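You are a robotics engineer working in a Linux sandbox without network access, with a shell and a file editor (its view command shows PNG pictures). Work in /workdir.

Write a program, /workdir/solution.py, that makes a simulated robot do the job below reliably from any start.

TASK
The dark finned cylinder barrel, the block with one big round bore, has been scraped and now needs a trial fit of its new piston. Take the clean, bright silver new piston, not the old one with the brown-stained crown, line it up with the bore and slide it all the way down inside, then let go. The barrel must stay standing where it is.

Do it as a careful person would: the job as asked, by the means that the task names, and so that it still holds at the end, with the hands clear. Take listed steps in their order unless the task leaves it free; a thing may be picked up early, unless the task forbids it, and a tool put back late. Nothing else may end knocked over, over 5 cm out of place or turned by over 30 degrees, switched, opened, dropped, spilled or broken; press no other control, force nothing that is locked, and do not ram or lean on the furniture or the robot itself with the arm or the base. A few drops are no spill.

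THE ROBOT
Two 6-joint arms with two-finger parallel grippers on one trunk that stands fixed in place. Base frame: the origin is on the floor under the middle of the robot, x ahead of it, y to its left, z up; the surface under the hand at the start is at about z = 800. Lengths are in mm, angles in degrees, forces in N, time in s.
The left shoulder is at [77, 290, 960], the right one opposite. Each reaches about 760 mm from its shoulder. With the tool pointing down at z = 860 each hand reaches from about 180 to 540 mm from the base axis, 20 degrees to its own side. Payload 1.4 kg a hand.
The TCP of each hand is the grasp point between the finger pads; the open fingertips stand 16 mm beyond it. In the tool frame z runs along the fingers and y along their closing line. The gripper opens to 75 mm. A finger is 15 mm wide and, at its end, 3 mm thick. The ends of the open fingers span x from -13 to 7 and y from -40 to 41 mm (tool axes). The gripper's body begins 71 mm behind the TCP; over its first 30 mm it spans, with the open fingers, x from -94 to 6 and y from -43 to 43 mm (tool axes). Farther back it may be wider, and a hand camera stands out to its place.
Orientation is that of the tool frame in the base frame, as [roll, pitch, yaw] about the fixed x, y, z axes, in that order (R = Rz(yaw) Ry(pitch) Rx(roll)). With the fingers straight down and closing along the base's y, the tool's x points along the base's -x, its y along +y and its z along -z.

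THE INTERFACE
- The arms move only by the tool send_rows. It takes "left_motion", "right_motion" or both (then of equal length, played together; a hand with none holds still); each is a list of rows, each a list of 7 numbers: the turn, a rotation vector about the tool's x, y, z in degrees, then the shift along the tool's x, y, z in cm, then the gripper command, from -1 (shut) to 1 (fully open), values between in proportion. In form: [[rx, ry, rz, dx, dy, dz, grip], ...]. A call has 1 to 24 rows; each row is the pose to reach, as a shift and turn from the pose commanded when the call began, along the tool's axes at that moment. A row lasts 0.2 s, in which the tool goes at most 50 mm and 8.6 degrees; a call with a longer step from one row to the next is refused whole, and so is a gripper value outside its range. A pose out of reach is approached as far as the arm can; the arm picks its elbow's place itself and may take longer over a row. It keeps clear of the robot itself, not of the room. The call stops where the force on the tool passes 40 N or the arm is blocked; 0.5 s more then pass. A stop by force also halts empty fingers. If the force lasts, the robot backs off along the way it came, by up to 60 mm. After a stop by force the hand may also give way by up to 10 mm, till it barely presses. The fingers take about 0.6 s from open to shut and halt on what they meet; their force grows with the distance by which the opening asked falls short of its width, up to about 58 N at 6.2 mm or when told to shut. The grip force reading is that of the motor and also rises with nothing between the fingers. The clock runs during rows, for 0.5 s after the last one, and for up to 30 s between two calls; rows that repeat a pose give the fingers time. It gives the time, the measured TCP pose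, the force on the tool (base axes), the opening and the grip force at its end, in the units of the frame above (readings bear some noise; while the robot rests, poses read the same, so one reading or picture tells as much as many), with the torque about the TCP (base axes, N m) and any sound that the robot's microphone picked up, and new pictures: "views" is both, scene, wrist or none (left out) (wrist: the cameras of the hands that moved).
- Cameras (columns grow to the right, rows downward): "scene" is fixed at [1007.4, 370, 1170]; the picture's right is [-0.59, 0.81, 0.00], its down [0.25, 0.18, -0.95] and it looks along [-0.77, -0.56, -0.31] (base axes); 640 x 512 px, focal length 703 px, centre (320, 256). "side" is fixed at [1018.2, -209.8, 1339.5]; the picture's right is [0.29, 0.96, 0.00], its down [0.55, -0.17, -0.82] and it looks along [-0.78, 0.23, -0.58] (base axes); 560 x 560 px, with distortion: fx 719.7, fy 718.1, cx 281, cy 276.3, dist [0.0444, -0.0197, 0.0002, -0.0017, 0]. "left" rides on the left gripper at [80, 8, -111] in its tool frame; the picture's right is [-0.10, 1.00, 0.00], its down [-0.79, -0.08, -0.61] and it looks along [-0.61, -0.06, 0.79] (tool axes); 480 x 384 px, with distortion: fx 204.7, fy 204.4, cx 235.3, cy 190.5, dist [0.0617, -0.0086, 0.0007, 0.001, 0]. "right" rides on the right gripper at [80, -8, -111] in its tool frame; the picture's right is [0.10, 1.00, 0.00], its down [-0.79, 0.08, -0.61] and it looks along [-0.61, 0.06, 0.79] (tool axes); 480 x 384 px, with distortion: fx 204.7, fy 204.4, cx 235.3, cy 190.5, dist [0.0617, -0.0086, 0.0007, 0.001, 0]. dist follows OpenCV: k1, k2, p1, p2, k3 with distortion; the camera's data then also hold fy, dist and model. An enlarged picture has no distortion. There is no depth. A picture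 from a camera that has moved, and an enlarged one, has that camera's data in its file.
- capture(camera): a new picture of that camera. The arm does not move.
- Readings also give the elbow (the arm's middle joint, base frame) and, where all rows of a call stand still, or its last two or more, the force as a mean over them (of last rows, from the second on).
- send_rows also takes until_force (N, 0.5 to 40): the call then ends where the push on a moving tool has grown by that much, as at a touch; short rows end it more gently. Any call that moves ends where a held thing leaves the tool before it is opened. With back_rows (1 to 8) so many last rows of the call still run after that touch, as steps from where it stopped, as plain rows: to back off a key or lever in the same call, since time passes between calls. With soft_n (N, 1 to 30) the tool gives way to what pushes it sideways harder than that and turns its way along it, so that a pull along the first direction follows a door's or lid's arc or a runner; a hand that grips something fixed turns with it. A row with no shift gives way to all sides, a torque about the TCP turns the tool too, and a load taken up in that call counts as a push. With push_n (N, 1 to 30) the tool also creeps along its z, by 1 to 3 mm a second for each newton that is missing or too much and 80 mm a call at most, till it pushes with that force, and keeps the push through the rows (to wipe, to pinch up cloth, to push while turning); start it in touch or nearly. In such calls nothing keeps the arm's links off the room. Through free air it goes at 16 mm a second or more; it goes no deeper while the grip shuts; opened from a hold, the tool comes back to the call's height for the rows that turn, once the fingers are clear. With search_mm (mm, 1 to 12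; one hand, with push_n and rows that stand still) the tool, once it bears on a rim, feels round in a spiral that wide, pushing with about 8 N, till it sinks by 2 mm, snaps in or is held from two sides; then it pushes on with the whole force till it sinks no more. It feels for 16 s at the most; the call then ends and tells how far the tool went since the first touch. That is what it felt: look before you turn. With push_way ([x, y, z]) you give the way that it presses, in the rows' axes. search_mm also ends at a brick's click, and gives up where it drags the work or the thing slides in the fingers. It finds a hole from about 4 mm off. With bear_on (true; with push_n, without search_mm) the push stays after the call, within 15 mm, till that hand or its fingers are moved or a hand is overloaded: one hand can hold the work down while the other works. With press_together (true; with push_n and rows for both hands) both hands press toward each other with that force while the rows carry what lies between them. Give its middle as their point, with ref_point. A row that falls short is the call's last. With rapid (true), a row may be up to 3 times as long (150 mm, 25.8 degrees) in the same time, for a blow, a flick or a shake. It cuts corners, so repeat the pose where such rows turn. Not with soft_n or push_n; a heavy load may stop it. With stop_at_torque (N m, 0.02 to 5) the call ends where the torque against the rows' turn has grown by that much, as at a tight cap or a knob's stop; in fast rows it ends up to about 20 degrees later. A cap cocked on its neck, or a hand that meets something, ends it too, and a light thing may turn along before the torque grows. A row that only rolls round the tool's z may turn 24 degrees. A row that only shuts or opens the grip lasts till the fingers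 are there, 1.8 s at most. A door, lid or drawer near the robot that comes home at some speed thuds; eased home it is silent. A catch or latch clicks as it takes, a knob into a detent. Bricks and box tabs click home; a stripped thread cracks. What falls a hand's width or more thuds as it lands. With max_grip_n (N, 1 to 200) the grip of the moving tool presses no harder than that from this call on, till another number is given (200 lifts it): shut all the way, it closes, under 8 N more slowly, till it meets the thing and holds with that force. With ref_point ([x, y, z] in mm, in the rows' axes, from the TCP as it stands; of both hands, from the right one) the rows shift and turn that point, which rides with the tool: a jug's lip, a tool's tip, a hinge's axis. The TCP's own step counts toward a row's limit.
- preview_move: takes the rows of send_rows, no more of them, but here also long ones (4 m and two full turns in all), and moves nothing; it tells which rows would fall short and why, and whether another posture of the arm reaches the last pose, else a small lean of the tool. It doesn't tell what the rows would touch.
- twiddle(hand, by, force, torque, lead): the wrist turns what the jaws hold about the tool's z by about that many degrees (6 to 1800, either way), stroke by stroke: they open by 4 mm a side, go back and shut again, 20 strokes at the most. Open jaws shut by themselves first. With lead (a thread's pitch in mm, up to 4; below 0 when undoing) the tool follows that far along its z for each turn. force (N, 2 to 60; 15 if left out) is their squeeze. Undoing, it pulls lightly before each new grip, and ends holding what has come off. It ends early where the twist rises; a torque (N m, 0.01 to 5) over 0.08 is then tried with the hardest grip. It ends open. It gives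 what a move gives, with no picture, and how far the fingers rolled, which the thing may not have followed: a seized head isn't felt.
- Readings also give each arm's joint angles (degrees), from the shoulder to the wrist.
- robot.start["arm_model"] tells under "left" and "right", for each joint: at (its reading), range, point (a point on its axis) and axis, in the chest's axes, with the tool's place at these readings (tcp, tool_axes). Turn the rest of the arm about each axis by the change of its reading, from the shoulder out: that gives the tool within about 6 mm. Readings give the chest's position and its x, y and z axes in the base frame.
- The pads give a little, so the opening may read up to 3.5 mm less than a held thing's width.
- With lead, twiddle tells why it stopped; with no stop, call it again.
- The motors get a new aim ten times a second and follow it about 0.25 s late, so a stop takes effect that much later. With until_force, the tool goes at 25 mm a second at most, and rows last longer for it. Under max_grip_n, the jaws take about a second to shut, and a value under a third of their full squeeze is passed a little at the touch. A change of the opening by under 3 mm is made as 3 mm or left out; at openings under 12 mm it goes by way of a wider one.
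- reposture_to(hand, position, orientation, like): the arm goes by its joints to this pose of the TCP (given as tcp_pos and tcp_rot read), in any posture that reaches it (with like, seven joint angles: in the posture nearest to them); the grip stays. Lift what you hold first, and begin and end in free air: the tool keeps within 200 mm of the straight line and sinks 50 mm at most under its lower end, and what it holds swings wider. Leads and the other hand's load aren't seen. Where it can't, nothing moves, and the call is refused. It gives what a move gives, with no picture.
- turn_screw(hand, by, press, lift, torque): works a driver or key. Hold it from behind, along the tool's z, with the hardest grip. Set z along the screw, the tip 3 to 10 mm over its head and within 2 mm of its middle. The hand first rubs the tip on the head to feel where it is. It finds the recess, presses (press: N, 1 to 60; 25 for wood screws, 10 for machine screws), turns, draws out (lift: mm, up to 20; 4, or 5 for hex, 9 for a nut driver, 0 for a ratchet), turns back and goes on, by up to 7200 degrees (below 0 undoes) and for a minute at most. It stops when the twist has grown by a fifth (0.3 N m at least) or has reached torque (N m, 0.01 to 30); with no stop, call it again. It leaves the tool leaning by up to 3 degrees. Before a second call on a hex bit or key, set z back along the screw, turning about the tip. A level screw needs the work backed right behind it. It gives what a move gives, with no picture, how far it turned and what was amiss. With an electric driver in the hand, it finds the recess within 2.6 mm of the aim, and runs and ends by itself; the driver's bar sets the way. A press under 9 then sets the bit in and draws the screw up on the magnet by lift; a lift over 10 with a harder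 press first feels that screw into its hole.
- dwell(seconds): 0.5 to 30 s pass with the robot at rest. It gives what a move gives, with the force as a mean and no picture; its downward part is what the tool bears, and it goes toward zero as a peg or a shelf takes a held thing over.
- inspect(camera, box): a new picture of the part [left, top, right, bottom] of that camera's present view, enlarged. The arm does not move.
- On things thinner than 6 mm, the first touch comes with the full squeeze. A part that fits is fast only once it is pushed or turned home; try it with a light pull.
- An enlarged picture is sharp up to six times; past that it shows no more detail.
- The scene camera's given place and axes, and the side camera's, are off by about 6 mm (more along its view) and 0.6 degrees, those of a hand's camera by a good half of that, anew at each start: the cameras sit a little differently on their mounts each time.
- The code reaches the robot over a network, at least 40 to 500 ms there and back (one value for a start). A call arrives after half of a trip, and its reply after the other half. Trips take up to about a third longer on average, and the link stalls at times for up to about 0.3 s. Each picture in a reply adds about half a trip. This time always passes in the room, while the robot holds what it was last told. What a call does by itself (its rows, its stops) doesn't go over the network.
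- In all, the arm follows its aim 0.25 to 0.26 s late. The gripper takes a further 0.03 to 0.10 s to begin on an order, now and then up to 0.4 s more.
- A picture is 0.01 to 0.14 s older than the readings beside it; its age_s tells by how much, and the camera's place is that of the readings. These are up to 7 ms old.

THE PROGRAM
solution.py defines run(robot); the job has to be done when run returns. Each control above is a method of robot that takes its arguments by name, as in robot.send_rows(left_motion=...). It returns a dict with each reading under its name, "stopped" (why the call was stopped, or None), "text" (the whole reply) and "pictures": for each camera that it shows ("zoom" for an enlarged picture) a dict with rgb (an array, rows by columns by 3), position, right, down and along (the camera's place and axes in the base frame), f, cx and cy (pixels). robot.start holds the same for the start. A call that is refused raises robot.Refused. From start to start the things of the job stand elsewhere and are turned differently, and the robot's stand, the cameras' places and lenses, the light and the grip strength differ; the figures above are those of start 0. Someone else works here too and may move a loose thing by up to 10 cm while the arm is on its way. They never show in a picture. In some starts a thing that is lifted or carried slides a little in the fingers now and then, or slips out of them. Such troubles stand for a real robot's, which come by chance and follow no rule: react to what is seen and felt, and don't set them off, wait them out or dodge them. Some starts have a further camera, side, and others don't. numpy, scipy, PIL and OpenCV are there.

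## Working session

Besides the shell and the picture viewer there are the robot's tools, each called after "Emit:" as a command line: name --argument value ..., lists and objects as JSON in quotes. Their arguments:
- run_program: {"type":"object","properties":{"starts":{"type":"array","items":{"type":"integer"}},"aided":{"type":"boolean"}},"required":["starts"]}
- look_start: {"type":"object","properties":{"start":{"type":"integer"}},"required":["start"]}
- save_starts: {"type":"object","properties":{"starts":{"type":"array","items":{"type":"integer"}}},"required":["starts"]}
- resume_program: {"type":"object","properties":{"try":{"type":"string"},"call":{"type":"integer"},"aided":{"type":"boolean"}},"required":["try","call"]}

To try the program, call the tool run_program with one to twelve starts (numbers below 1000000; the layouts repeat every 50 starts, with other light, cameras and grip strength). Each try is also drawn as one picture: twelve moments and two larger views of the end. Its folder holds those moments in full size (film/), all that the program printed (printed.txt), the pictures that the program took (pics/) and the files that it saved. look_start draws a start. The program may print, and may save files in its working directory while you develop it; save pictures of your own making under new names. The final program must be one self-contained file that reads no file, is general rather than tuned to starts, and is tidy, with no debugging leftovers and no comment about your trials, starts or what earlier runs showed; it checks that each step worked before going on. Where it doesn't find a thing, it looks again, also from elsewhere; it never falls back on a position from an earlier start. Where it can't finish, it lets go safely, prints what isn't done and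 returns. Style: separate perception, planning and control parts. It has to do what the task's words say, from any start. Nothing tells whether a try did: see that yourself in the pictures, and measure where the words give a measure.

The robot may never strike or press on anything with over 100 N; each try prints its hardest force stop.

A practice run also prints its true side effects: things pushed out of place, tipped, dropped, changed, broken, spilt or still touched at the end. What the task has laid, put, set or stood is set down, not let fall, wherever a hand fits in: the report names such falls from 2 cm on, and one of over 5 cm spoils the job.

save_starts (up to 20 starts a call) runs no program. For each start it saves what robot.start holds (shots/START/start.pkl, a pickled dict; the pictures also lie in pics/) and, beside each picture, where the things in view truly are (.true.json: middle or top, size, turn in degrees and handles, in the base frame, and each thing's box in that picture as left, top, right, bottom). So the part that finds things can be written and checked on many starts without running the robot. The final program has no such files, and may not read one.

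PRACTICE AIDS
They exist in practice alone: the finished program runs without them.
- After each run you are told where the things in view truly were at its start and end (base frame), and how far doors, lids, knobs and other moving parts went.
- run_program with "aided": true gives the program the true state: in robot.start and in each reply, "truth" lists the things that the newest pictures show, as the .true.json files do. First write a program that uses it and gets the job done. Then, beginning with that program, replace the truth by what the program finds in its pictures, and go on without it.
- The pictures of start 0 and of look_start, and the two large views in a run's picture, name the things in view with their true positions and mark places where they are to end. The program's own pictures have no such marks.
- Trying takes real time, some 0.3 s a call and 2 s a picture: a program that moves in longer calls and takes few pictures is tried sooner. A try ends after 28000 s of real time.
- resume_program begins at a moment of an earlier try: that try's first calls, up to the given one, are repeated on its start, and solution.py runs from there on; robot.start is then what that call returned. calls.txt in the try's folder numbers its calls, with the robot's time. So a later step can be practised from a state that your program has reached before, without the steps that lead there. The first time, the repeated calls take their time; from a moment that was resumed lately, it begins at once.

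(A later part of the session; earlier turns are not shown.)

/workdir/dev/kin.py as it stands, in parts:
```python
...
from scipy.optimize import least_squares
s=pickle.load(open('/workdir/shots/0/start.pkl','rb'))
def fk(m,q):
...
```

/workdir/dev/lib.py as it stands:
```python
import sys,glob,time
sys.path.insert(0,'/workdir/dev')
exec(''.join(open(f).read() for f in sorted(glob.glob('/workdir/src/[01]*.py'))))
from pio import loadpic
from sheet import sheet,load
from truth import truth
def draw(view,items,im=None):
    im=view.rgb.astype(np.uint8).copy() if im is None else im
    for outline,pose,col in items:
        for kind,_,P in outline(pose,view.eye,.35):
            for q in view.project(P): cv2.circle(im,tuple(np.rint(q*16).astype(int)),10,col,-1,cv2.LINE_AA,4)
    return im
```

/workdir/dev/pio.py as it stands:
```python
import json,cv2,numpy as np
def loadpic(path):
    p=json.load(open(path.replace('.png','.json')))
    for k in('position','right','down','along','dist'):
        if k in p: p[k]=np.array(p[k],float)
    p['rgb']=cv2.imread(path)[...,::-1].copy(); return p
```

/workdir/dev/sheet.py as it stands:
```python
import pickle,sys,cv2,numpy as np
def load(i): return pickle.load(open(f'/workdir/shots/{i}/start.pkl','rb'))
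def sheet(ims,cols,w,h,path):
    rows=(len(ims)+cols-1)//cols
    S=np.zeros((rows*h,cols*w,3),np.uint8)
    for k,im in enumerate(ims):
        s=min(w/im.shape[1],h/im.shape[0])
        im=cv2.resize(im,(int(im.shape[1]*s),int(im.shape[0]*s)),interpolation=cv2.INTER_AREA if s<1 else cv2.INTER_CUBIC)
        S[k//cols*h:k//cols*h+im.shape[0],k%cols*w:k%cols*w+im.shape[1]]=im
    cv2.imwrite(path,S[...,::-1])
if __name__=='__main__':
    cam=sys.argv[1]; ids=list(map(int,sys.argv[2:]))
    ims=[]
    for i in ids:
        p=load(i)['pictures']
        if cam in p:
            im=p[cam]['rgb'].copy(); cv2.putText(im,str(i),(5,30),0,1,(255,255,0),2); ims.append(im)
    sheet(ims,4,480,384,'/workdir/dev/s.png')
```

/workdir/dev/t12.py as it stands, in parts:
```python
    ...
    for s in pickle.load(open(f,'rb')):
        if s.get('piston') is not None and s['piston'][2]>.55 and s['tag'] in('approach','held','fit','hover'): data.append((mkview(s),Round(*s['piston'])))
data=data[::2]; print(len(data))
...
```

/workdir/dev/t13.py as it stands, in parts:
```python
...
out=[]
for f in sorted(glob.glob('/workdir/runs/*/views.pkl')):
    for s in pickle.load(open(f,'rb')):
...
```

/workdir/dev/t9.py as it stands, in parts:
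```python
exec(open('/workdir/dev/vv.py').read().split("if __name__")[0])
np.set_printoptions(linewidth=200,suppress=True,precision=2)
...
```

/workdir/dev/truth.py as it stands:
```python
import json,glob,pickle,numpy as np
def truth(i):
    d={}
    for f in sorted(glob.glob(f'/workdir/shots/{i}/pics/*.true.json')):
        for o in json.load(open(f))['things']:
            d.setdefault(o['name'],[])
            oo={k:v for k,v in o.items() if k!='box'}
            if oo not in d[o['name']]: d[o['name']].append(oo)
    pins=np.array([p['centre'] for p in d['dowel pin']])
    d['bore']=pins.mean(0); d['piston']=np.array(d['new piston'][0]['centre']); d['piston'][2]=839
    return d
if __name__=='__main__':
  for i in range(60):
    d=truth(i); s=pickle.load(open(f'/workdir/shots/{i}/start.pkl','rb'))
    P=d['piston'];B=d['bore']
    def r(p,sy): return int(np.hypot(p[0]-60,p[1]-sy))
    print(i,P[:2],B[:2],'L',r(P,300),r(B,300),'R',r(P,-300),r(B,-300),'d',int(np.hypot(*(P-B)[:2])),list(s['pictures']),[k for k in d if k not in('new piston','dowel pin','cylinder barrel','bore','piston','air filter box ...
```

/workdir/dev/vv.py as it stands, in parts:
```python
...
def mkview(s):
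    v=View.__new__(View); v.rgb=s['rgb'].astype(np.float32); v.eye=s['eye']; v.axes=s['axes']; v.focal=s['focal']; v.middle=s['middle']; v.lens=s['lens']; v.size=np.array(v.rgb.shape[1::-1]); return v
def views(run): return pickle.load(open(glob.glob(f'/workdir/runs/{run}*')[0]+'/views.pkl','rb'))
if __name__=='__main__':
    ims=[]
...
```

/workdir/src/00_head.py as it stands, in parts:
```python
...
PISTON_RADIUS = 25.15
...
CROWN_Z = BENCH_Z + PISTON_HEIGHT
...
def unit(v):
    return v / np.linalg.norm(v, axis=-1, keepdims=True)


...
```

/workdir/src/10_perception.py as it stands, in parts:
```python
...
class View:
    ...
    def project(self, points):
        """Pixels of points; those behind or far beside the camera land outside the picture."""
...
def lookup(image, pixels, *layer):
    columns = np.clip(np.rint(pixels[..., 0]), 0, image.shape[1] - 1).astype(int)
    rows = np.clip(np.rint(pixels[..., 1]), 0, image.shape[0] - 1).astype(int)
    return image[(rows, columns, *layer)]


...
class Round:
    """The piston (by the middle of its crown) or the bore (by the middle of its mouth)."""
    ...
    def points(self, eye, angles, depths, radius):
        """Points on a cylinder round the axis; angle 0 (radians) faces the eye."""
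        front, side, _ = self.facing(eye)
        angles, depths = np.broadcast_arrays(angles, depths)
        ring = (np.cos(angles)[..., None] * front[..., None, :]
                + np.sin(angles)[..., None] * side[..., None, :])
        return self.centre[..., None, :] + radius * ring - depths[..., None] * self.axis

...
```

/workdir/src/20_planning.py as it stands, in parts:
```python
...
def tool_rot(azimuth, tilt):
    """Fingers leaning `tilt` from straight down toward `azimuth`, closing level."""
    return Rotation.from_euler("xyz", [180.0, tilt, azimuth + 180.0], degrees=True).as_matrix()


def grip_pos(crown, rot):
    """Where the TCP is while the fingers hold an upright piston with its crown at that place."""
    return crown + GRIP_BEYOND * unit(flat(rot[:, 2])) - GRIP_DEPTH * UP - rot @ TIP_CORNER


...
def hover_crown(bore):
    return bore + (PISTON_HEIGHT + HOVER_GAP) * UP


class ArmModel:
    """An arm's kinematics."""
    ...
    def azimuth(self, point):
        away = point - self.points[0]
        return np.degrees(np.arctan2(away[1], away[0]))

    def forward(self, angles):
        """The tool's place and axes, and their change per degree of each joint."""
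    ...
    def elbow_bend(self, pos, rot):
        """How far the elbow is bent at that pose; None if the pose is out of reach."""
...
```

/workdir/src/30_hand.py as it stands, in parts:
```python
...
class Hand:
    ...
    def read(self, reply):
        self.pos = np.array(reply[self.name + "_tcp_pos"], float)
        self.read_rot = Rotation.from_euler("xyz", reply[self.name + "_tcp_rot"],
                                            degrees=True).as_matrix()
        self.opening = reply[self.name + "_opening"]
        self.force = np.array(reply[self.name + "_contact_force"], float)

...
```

View /workdir/runs/036_start1/film.png

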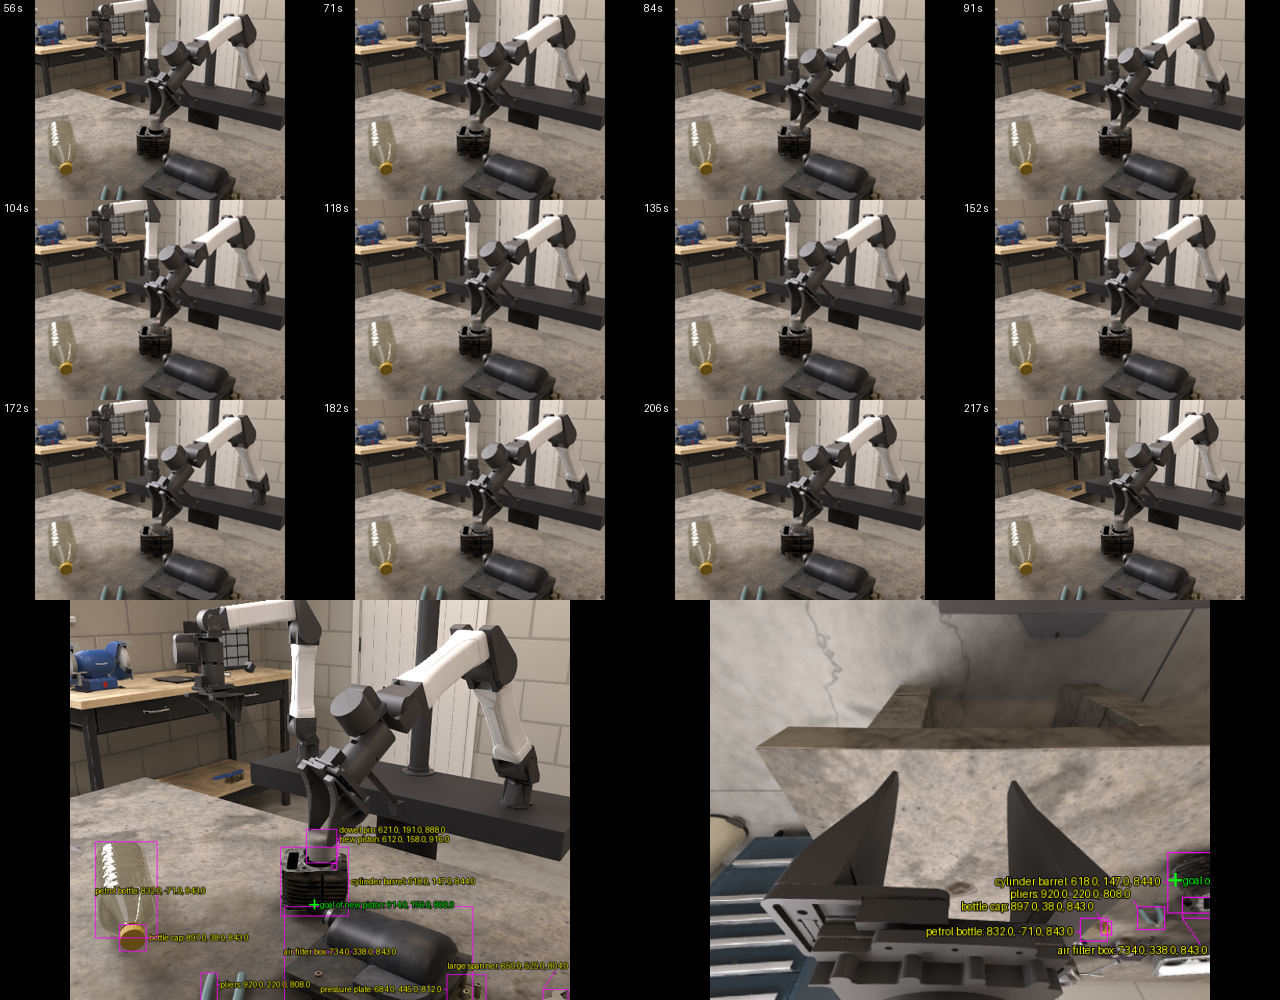

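```bash
cd /workdir && cat > dev/t15.py <<'EOF'
exec(open('/workdir/dev/lib.py').read()); exec(open('/workdir/src/20_planning.py').read())
import pickle
for T in (54,58):
  print('tilt',T)
  out=[]
  for i in range(50):
    d=truth(i); s=pickle.load(open(f'/workdir/shots/{i}/start.pkl','rb'))
    P=d['piston'].astype(float);B=d['bore'].astype(float); P[2]=CROWN_Z
    r={}
    for n in('left','right'):
        m=ArmModel(s,n); R=tool_rot(m.azimuth(P),T); Rb=tool_rot(m.azimuth(B),T-3)
        r[n]=(round(m.elbow_bend(grip_pos(P,R),R) or 0),round(m.elbow_bend(grip_pos(hover_crown(B),Rb),Rb) or 0))
    best=max(min(v) for v in r.values())
    if best<66: print(i,P[:2],B[:2],r)
EOF
python3 dev/t15.py; ls runs/018_start1/pics | head -50
```

```text
tilt 54
4 [ 640. -231.] [648.  72.] {'left': (0, 59), 'right': (95, 0)}
5 [716. -42.] [528. 100.] {'left': (0, 104), 'right': (30, 67)}
9 [ 535. -186.] [560. 136.] {'left': (53, 99), 'right': (123, 35)}
10 [506. -49.] [620.  31.] {'left': (101, 64), 'right': (117, 46)}
12 [ 593. -129.] [578. 100.] {'left': (50, 90), 'right': (103, 43)}
19 [ 621. -102.] [597. 129.] {'left': (45, 87), 'right': (91, 0)}
21 [477.  21.] [633. -53.] {'left': (120, 18), 'right': (113, 62)}
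22 [ 533. -137.] [625.   41.5] {'left': (72, 64), 'right': (120, 38)}
23 [ 608. -133.] [544. 208.] {'left': (38, 108), 'right': (99, 0)}
24 [719. -67.] [643.  74.] {'left': (0, 62), 'right': (37, 0)}
25 [718. -50.] [490.  130.5] {'left': (0, 116), 'right': (30, 70)}
26 [684. -51.] [630.   55.5] {'left': (0, 64), 'right': (58, 20)}
29 [ 587. -107.] [637.  110.5] {'left': (61, 70), 'right': (102, 0)}
30 [ 557. -222.] [637. -37.] {'left': (0, 29), 'right': (119, 57)}
33 [721.  -1.] [608. 184.] {'left': (0, 88), 'right': (0, 0)}
46 [587.   7.] [676. 156.] {'left': (89, 58), 'right': (86, 0)}
48 [569. -91.] [626.   29.5] {'left': (73, 60), 'right': (106, 43)}
tilt 58
4 [ 640. -231.] [648.  72.] {'left': (0, 68), 'right': (100, 0)}
5 [716. -42.] [528. 100.] {'left': (0, 109), 'right': (45, 74)}
9 [ 535. -186.] [560. 136.] {'left': (62, 104), 'right': (127, 50)}
12 [ 593. -129.] [578. 100.] {'left': (59, 96), 'right': (107, 55)}
19 [ 621. -102.] [597. 129.] {'left': (55, 93), 'right': (96, 26)}
23 [ 608. -133.] [544. 208.] {'left': (50, 113), 'right': (103, 0)}
24 [719. -67.] [643.  74.] {'left': (0, 70), 'right': (49, 0)}
25 [718. -50.] [490.  130.5] {'left': (0, 121), 'right': (45, 77)}
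26 [684. -51.] [630.   55.5] {'left': (33, 72), 'right': (65, 44)}
33 [721.  -1.] [608. 184.] {'left': (0, 94), 'right': (0, 0)}
000_left.json
000_left.png
000_right.json
000_right.png
000_scene.json
000_scene.png
000_side.json
000_side.png
001_zoom.json
001_zoom.png
003_zoom.json
003_zoom.png
005_zoom.json
005_zoom.png
006_zoom.json
006_zoom.png
008_zoom.json
008_zoom.png
013_zoom.json
013_zoom.png
016_zoom.json
016_zoom.png
018_zoom.json
018_zoom.png
021_zoom.json
021_zoom.png
023_zoom.json
023_zoom.png
024_scene.json
024_scene.png
026_zoom.json
026_zoom.png
027_zoom.json
027_zoom.png
030_zoom.json
030_zoom.png
033_zoom.json
033_zoom.png
035_zoom.json
035_zoom.png
036_zoom.json
036_zoom.png
037_zoom.json
037_zoom.png
038_zoom.json
038_zoom.png
040_zoom.json
040_zoom.png
042_zoom.json
042_zoom.png
```

```bash
cd /workdir && cat > solution.py <<'EOF'
import numpy as np
def run(robot):
    robot.reposture_to(hand='left',position=[520,200,1000],orientation=[180,58,180-54])
    robot.dwell(seconds=1)
    r=robot.capture(camera='scene')
    print(r['text'])
    robot.inspect(camera='scene',box=[230,130,480,330])
    robot.capture(camera='side')
    robot.capture(camera='left')
EOF
```

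```text
(no output)
```

Emit:
run_program --starts '[0]'

```text
start 0: the program ran to its end; ended at 3 s after 6 calls; force stops 0; side effects: none; picture: runs/037_start0/film.png
truly, at the start (base frame, mm): new piston middle [606.0, -123.0, 820.0], turned 175.0 degrees; dowel pin middle [505.0, 16.0, 888.0], turned 174.0 degrees; cylinder barrel middle [531.0, 28.0, 844.0], turned 174.0 degrees; dowel pin middle [563.0, 58.0, 888.0], turned 174.0 degrees; air filter box middle [684.0, 338.0, 843.0], turned -90.0 degrees
truly, at the end (base frame, mm): new piston middle [606.0, -123.0, 820.0], turned 175.0 degrees; cylinder bore top [534.0, 37.0, 800.0], turned -156.0 degrees; dowel pin middle [563.0, 58.0, 888.0], turned 174.0 degrees; dowel pin middle [505.0, 16.0, 888.0], turned 174.0 degrees; cylinder barrel middle [531.0, 28.0, 844.0], turned 174.0 degrees; air filter box middle [684.0, 338.0, 843.0], turned -90.0 degrees; pressure plate middle [634.0, 445.0, 812.0], turned -90.0 degrees; pliers middle [870.0, 220.0, 808.0], turned 38.0 degrees; bottle cap middle [847.0, 38.0, 843.0], turned 149.0 degrees; pipe-handled hammer middle [796.0, 405.0, 813.0], turned -96.0 degrees; petrol bottle middle [782.0, -71.0, 843.0], turned 149.0 degrees
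taken
```

```bash
cd /workdir && ls runs/037_start0/pics; cat runs/037_start0/printed.txt; python3 -c "
from PIL import Image
import glob
fs=sorted(glob.glob('runs/037_start0/pics/*.png'))[4:]
print(fs)
im=Image.new('RGB',(1280,1072))
for k,f in enumerate(fs): im.paste(Image.open(f),((k%2)*640,(k//2)*512))
im.save('dev/s.png')"
```

```text
000_left.json
000_left.png
000_right.json
000_right.png
000_scene.json
000_scene.png
000_side.json
000_side.png
003_scene.json
003_scene.png
004_zoom.json
004_zoom.png
005_side.json
005_side.png
006_left.json
006_left.png
taken
['runs/037_start0/pics/003_scene.png', 'runs/037_start0/pics/004_zoom.png', 'runs/037_start0/pics/005_side.png', 'runs/037_start0/pics/006_left.png']
```

View /workdir/dev/s.png

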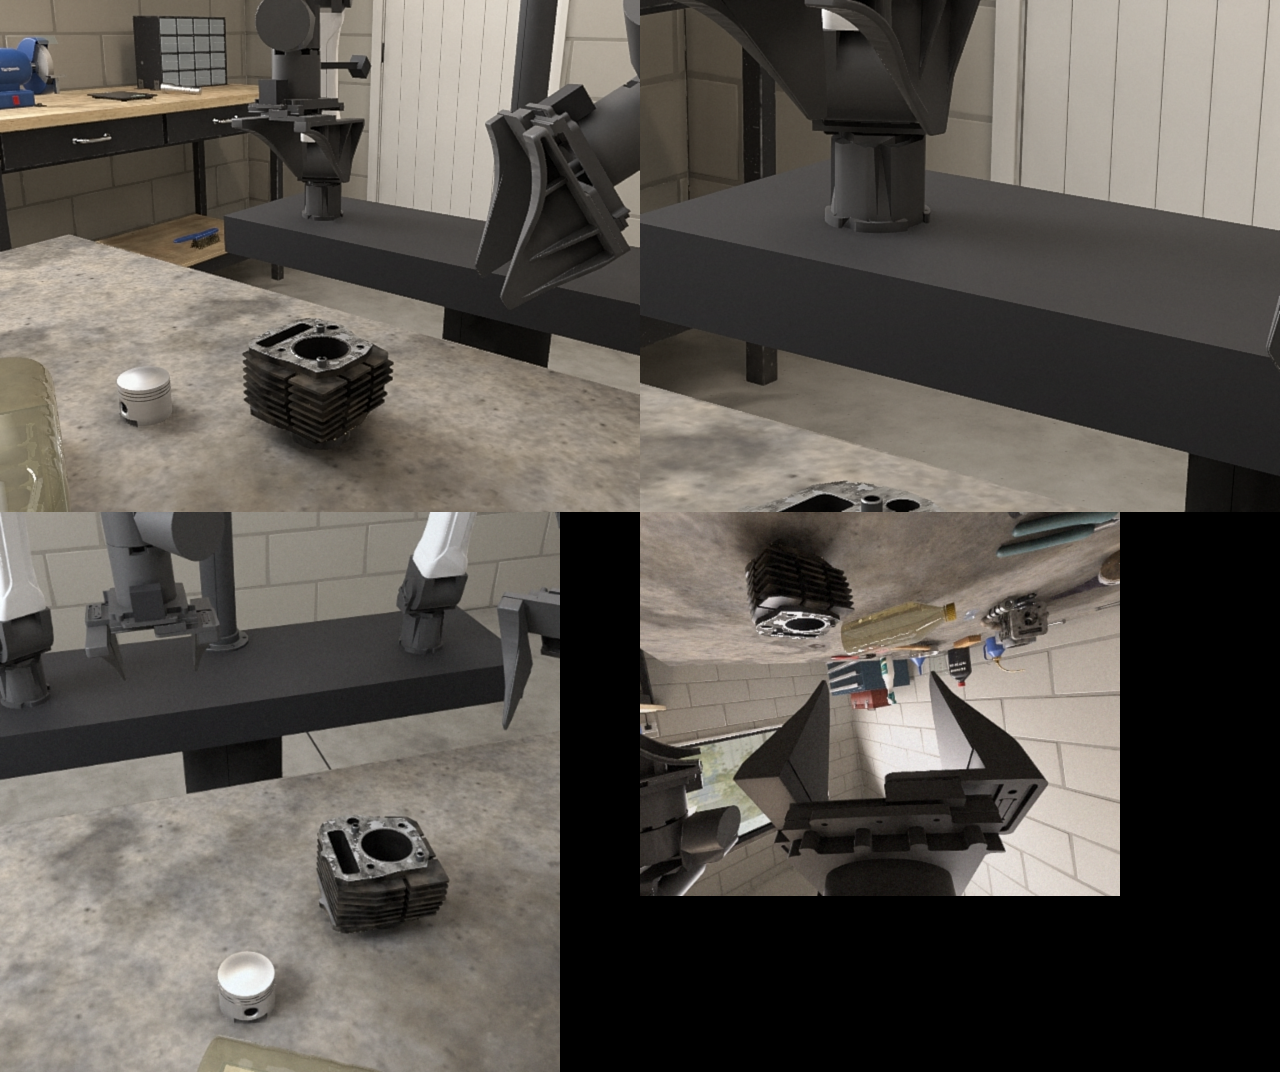

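```bash
cd /workdir && python3 - <<'EOF'
import json,glob,collections
c=collections.defaultdict(list)
for f in glob.glob('shots/*/pics/*.true.json')+glob.glob('runs/*/pics/*.true.json'):
    for o in json.load(open(f))['things']: c[o['name']].append((f,o.get('centre'),o.get('box'),o.get('size')))
for k,v in c.items():
    import numpy as np
    P=np.array([x[1] for x in v if x[1]]); print(k,len(v),P.min(0) if len(P) else '',P.max(0) if len(P) else '',v[0][3])
for k in c:
    if 'old' in k or 'worn' in k: print(sorted(c[k],key=lambda x:-(x[2][2]-x[2][0]))[:5])
EOF
```

```text
new piston 240 [ 410. -247.  820.] [721.  70. 820.] [49.0, 49.0, 40.0]
cylinder bore 156   [50.0, 50.0]
dowel pin 480 [415. -76. 888.] [682. 266. 888.] [8.0, 8.0, 14.0]
cylinder barrel 240 [441. -43. 844.] [681. 225. 844.] [108.0, 111.0, 88.0]
air filter box 44 [684. 288. 843.] [734. 388. 843.] [208.0, 177.0, 86.0]
pressure plate 12 [634. 445. 812.] [634. 495. 812.] [56.0, 56.0, 24.0]
large spanner 12 [600. 525. 804.] [600. 575. 804.] [134.0, 35.0, 8.0]
```

```bash
cd /workdir && cat > solution.py <<'EOF'
import numpy as np
def run(robot):
    robot.reposture_to(hand='left',position=[560,330,1050],orientation=[180,45,180+10])
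    robot.dwell(seconds=1)
    robot.capture(camera='left')
    robot.inspect(camera='left',box=[0,0,240,192])
    robot.inspect(camera='left',box=[240,0,480,192])
    robot.reposture_to(hand='left',position=[330,100,1030],orientation=[180,35,180])
    robot.dwell(seconds=1)
    robot.capture(camera='left')
EOF
```

```text
(no output)
```

Emit:
run_program --starts '[0]'

```text
start 0: the program ran to its end; ended at 6 s after 8 calls; force stops 0; side effects: none; picture: runs/038_start0/film.png
truly, at the start (base frame, mm): new piston middle [606.0, -123.0, 820.0], turned 175.0 degrees; dowel pin middle [505.0, 16.0, 888.0], turned 174.0 degrees; cylinder barrel middle [531.0, 28.0, 844.0], turned 174.0 degrees; dowel pin middle [563.0, 58.0, 888.0], turned 174.0 degrees; air filter box middle [684.0, 338.0, 843.0], turned -90.0 degrees
truly, at the end (base frame, mm): new piston middle [606.0, -123.0, 820.0], turned 175.0 degrees; dowel pin middle [505.0, 16.0, 888.0], turned 174.0 degrees; cylinder barrel middle [531.0, 28.0, 844.0], turned 174.0 degrees; dowel pin middle [563.0, 58.0, 888.0], turned 174.0 degrees
```

```bash
cd /workdir && python3 -c "
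from PIL import Image
import glob
fs=sorted(glob.glob('runs/038_start0/pics/*.png'))[4:]
print(fs)
im=Image.new('RGB',(1440,1152))
for k,f in enumerate(fs): im.paste(Image.open(f).resize((720,576)),((k%2)*720,(k//2)*576))
im.save('dev/s.png')"
```

```text
['runs/038_start0/pics/003_left.png', 'runs/038_start0/pics/004_zoom.png', 'runs/038_start0/pics/005_zoom.png', 'runs/038_start0/pics/009_left.png']
```

View /workdir/dev/s.png

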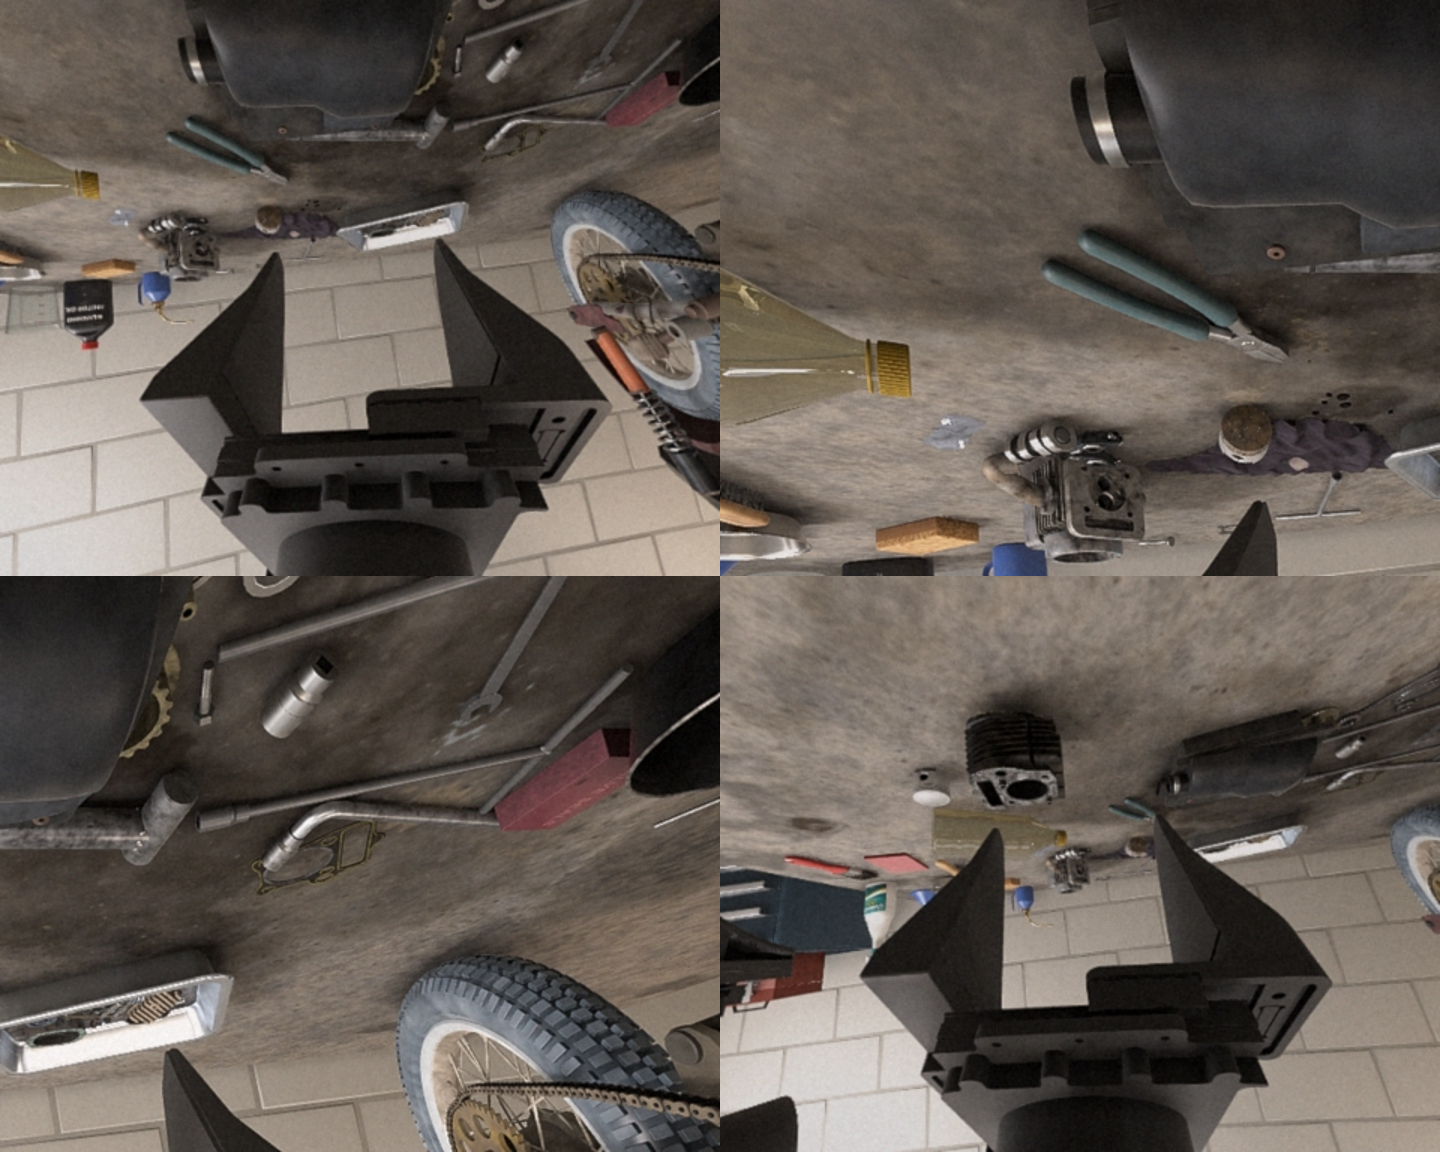

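```bash
cd /workdir && mkdir -p old && cp -r src old/src_v1 && python3 - <<'EOF'
exec(open('/workdir/dev/vv.py').read().split("if __name__")[0]); exec(open('/workdir/src/20_planning.py').read())
np.set_printoptions(linewidth=200,suppress=True,precision=2)
import collections
d=collections.defaultdict(list)
for f in sorted(glob.glob('/workdir/runs/*/views.pkl')):
    for s in pickle.load(open(f,'rb')):
        if s.get('piston') is not None and s['piston'][2]>.5 and s['tag'].startswith(('survey','approach')):
            v=mkview(s); p=Round(*s['piston'])
            cr=p.points(v.eye,np.linspace(-np.pi,np.pi,24),0.,np.tile([[8.],[16.]],(12,1))); sk=p.points(v.eye,np.tile(np.linspace(-1.1,1.1,12),2),np.repeat([16.,28.],12),PISTON_RADIUS)
            c=np.median(lookup(v.rgb,v.project(cr)),0); k=np.median(lookup(v.rgb,v.project(sk)),0)
            d[s['tag']].append([*(c/k),c[2]/c[0],(c/k)[2]/(c/k)[0],c.mean()/np.percentile(v.rgb.mean(2),70),unit(v.eye-p.centre)@p.axis])
for k,v in d.items(): v=np.array(v); print(k,len(v),'\n',v.min(0),'\n',v.max(0))
s=pickle.load(open('/workdir/shots/0/start.pkl','rb')); m=ArmModel(s,'left')
BAND=np.array([.25,.85,-.75,.6,-.3,.3])
for q in([0,60,60,40,0,0],):
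    pass
for f in sorted(glob.glob('/workdir/runs/03[3-6]*/trace.pkl')):
    t=pickle.load(open(f,'rb'))[5]; q=np.delete(np.array(t['q']),2); J=m.forward(q)[2]; print(q,J@BAND)
EOF
```

```text
survey_piston_side 38 
 [1.49 1.51 1.56 0.86 0.96 1.33 0.63] 
 [2.8  2.93 3.18 0.99 1.14 2.   0.82]
survey_piston_scene 38 
 [1.15 1.13 1.14 0.8  0.99 1.09 0.37] 
 [1.63 1.67 1.72 0.94 1.07 1.36 0.51]
approach 31 
 [1.15 1.19 1.22 0.92 1.03 1.23 0.01] 
 [2.69 2.95 3.2  0.99 1.21 2.16 0.42]
[ 15.5  15.3 107.7  13.7  94.   -0.8] [ 0.36 -3.32 -3.13 -0.23  0.77 -0.24]
[ 15.6  15.2 107.8  13.6  94.5  -0.6] [ 0.37 -3.33 -3.13 -0.23  0.77 -0.24]
[ 34.9  15.2 107.1  12.9  91.8  -0.4] [-0.79 -3.27 -3.16  0.05  0.81 -0.25]
[14.3 36.5 78.7 14.7 86.9 -0.6] [-0.24 -3.69 -4.63 -0.23  0.8  -0.29]
```

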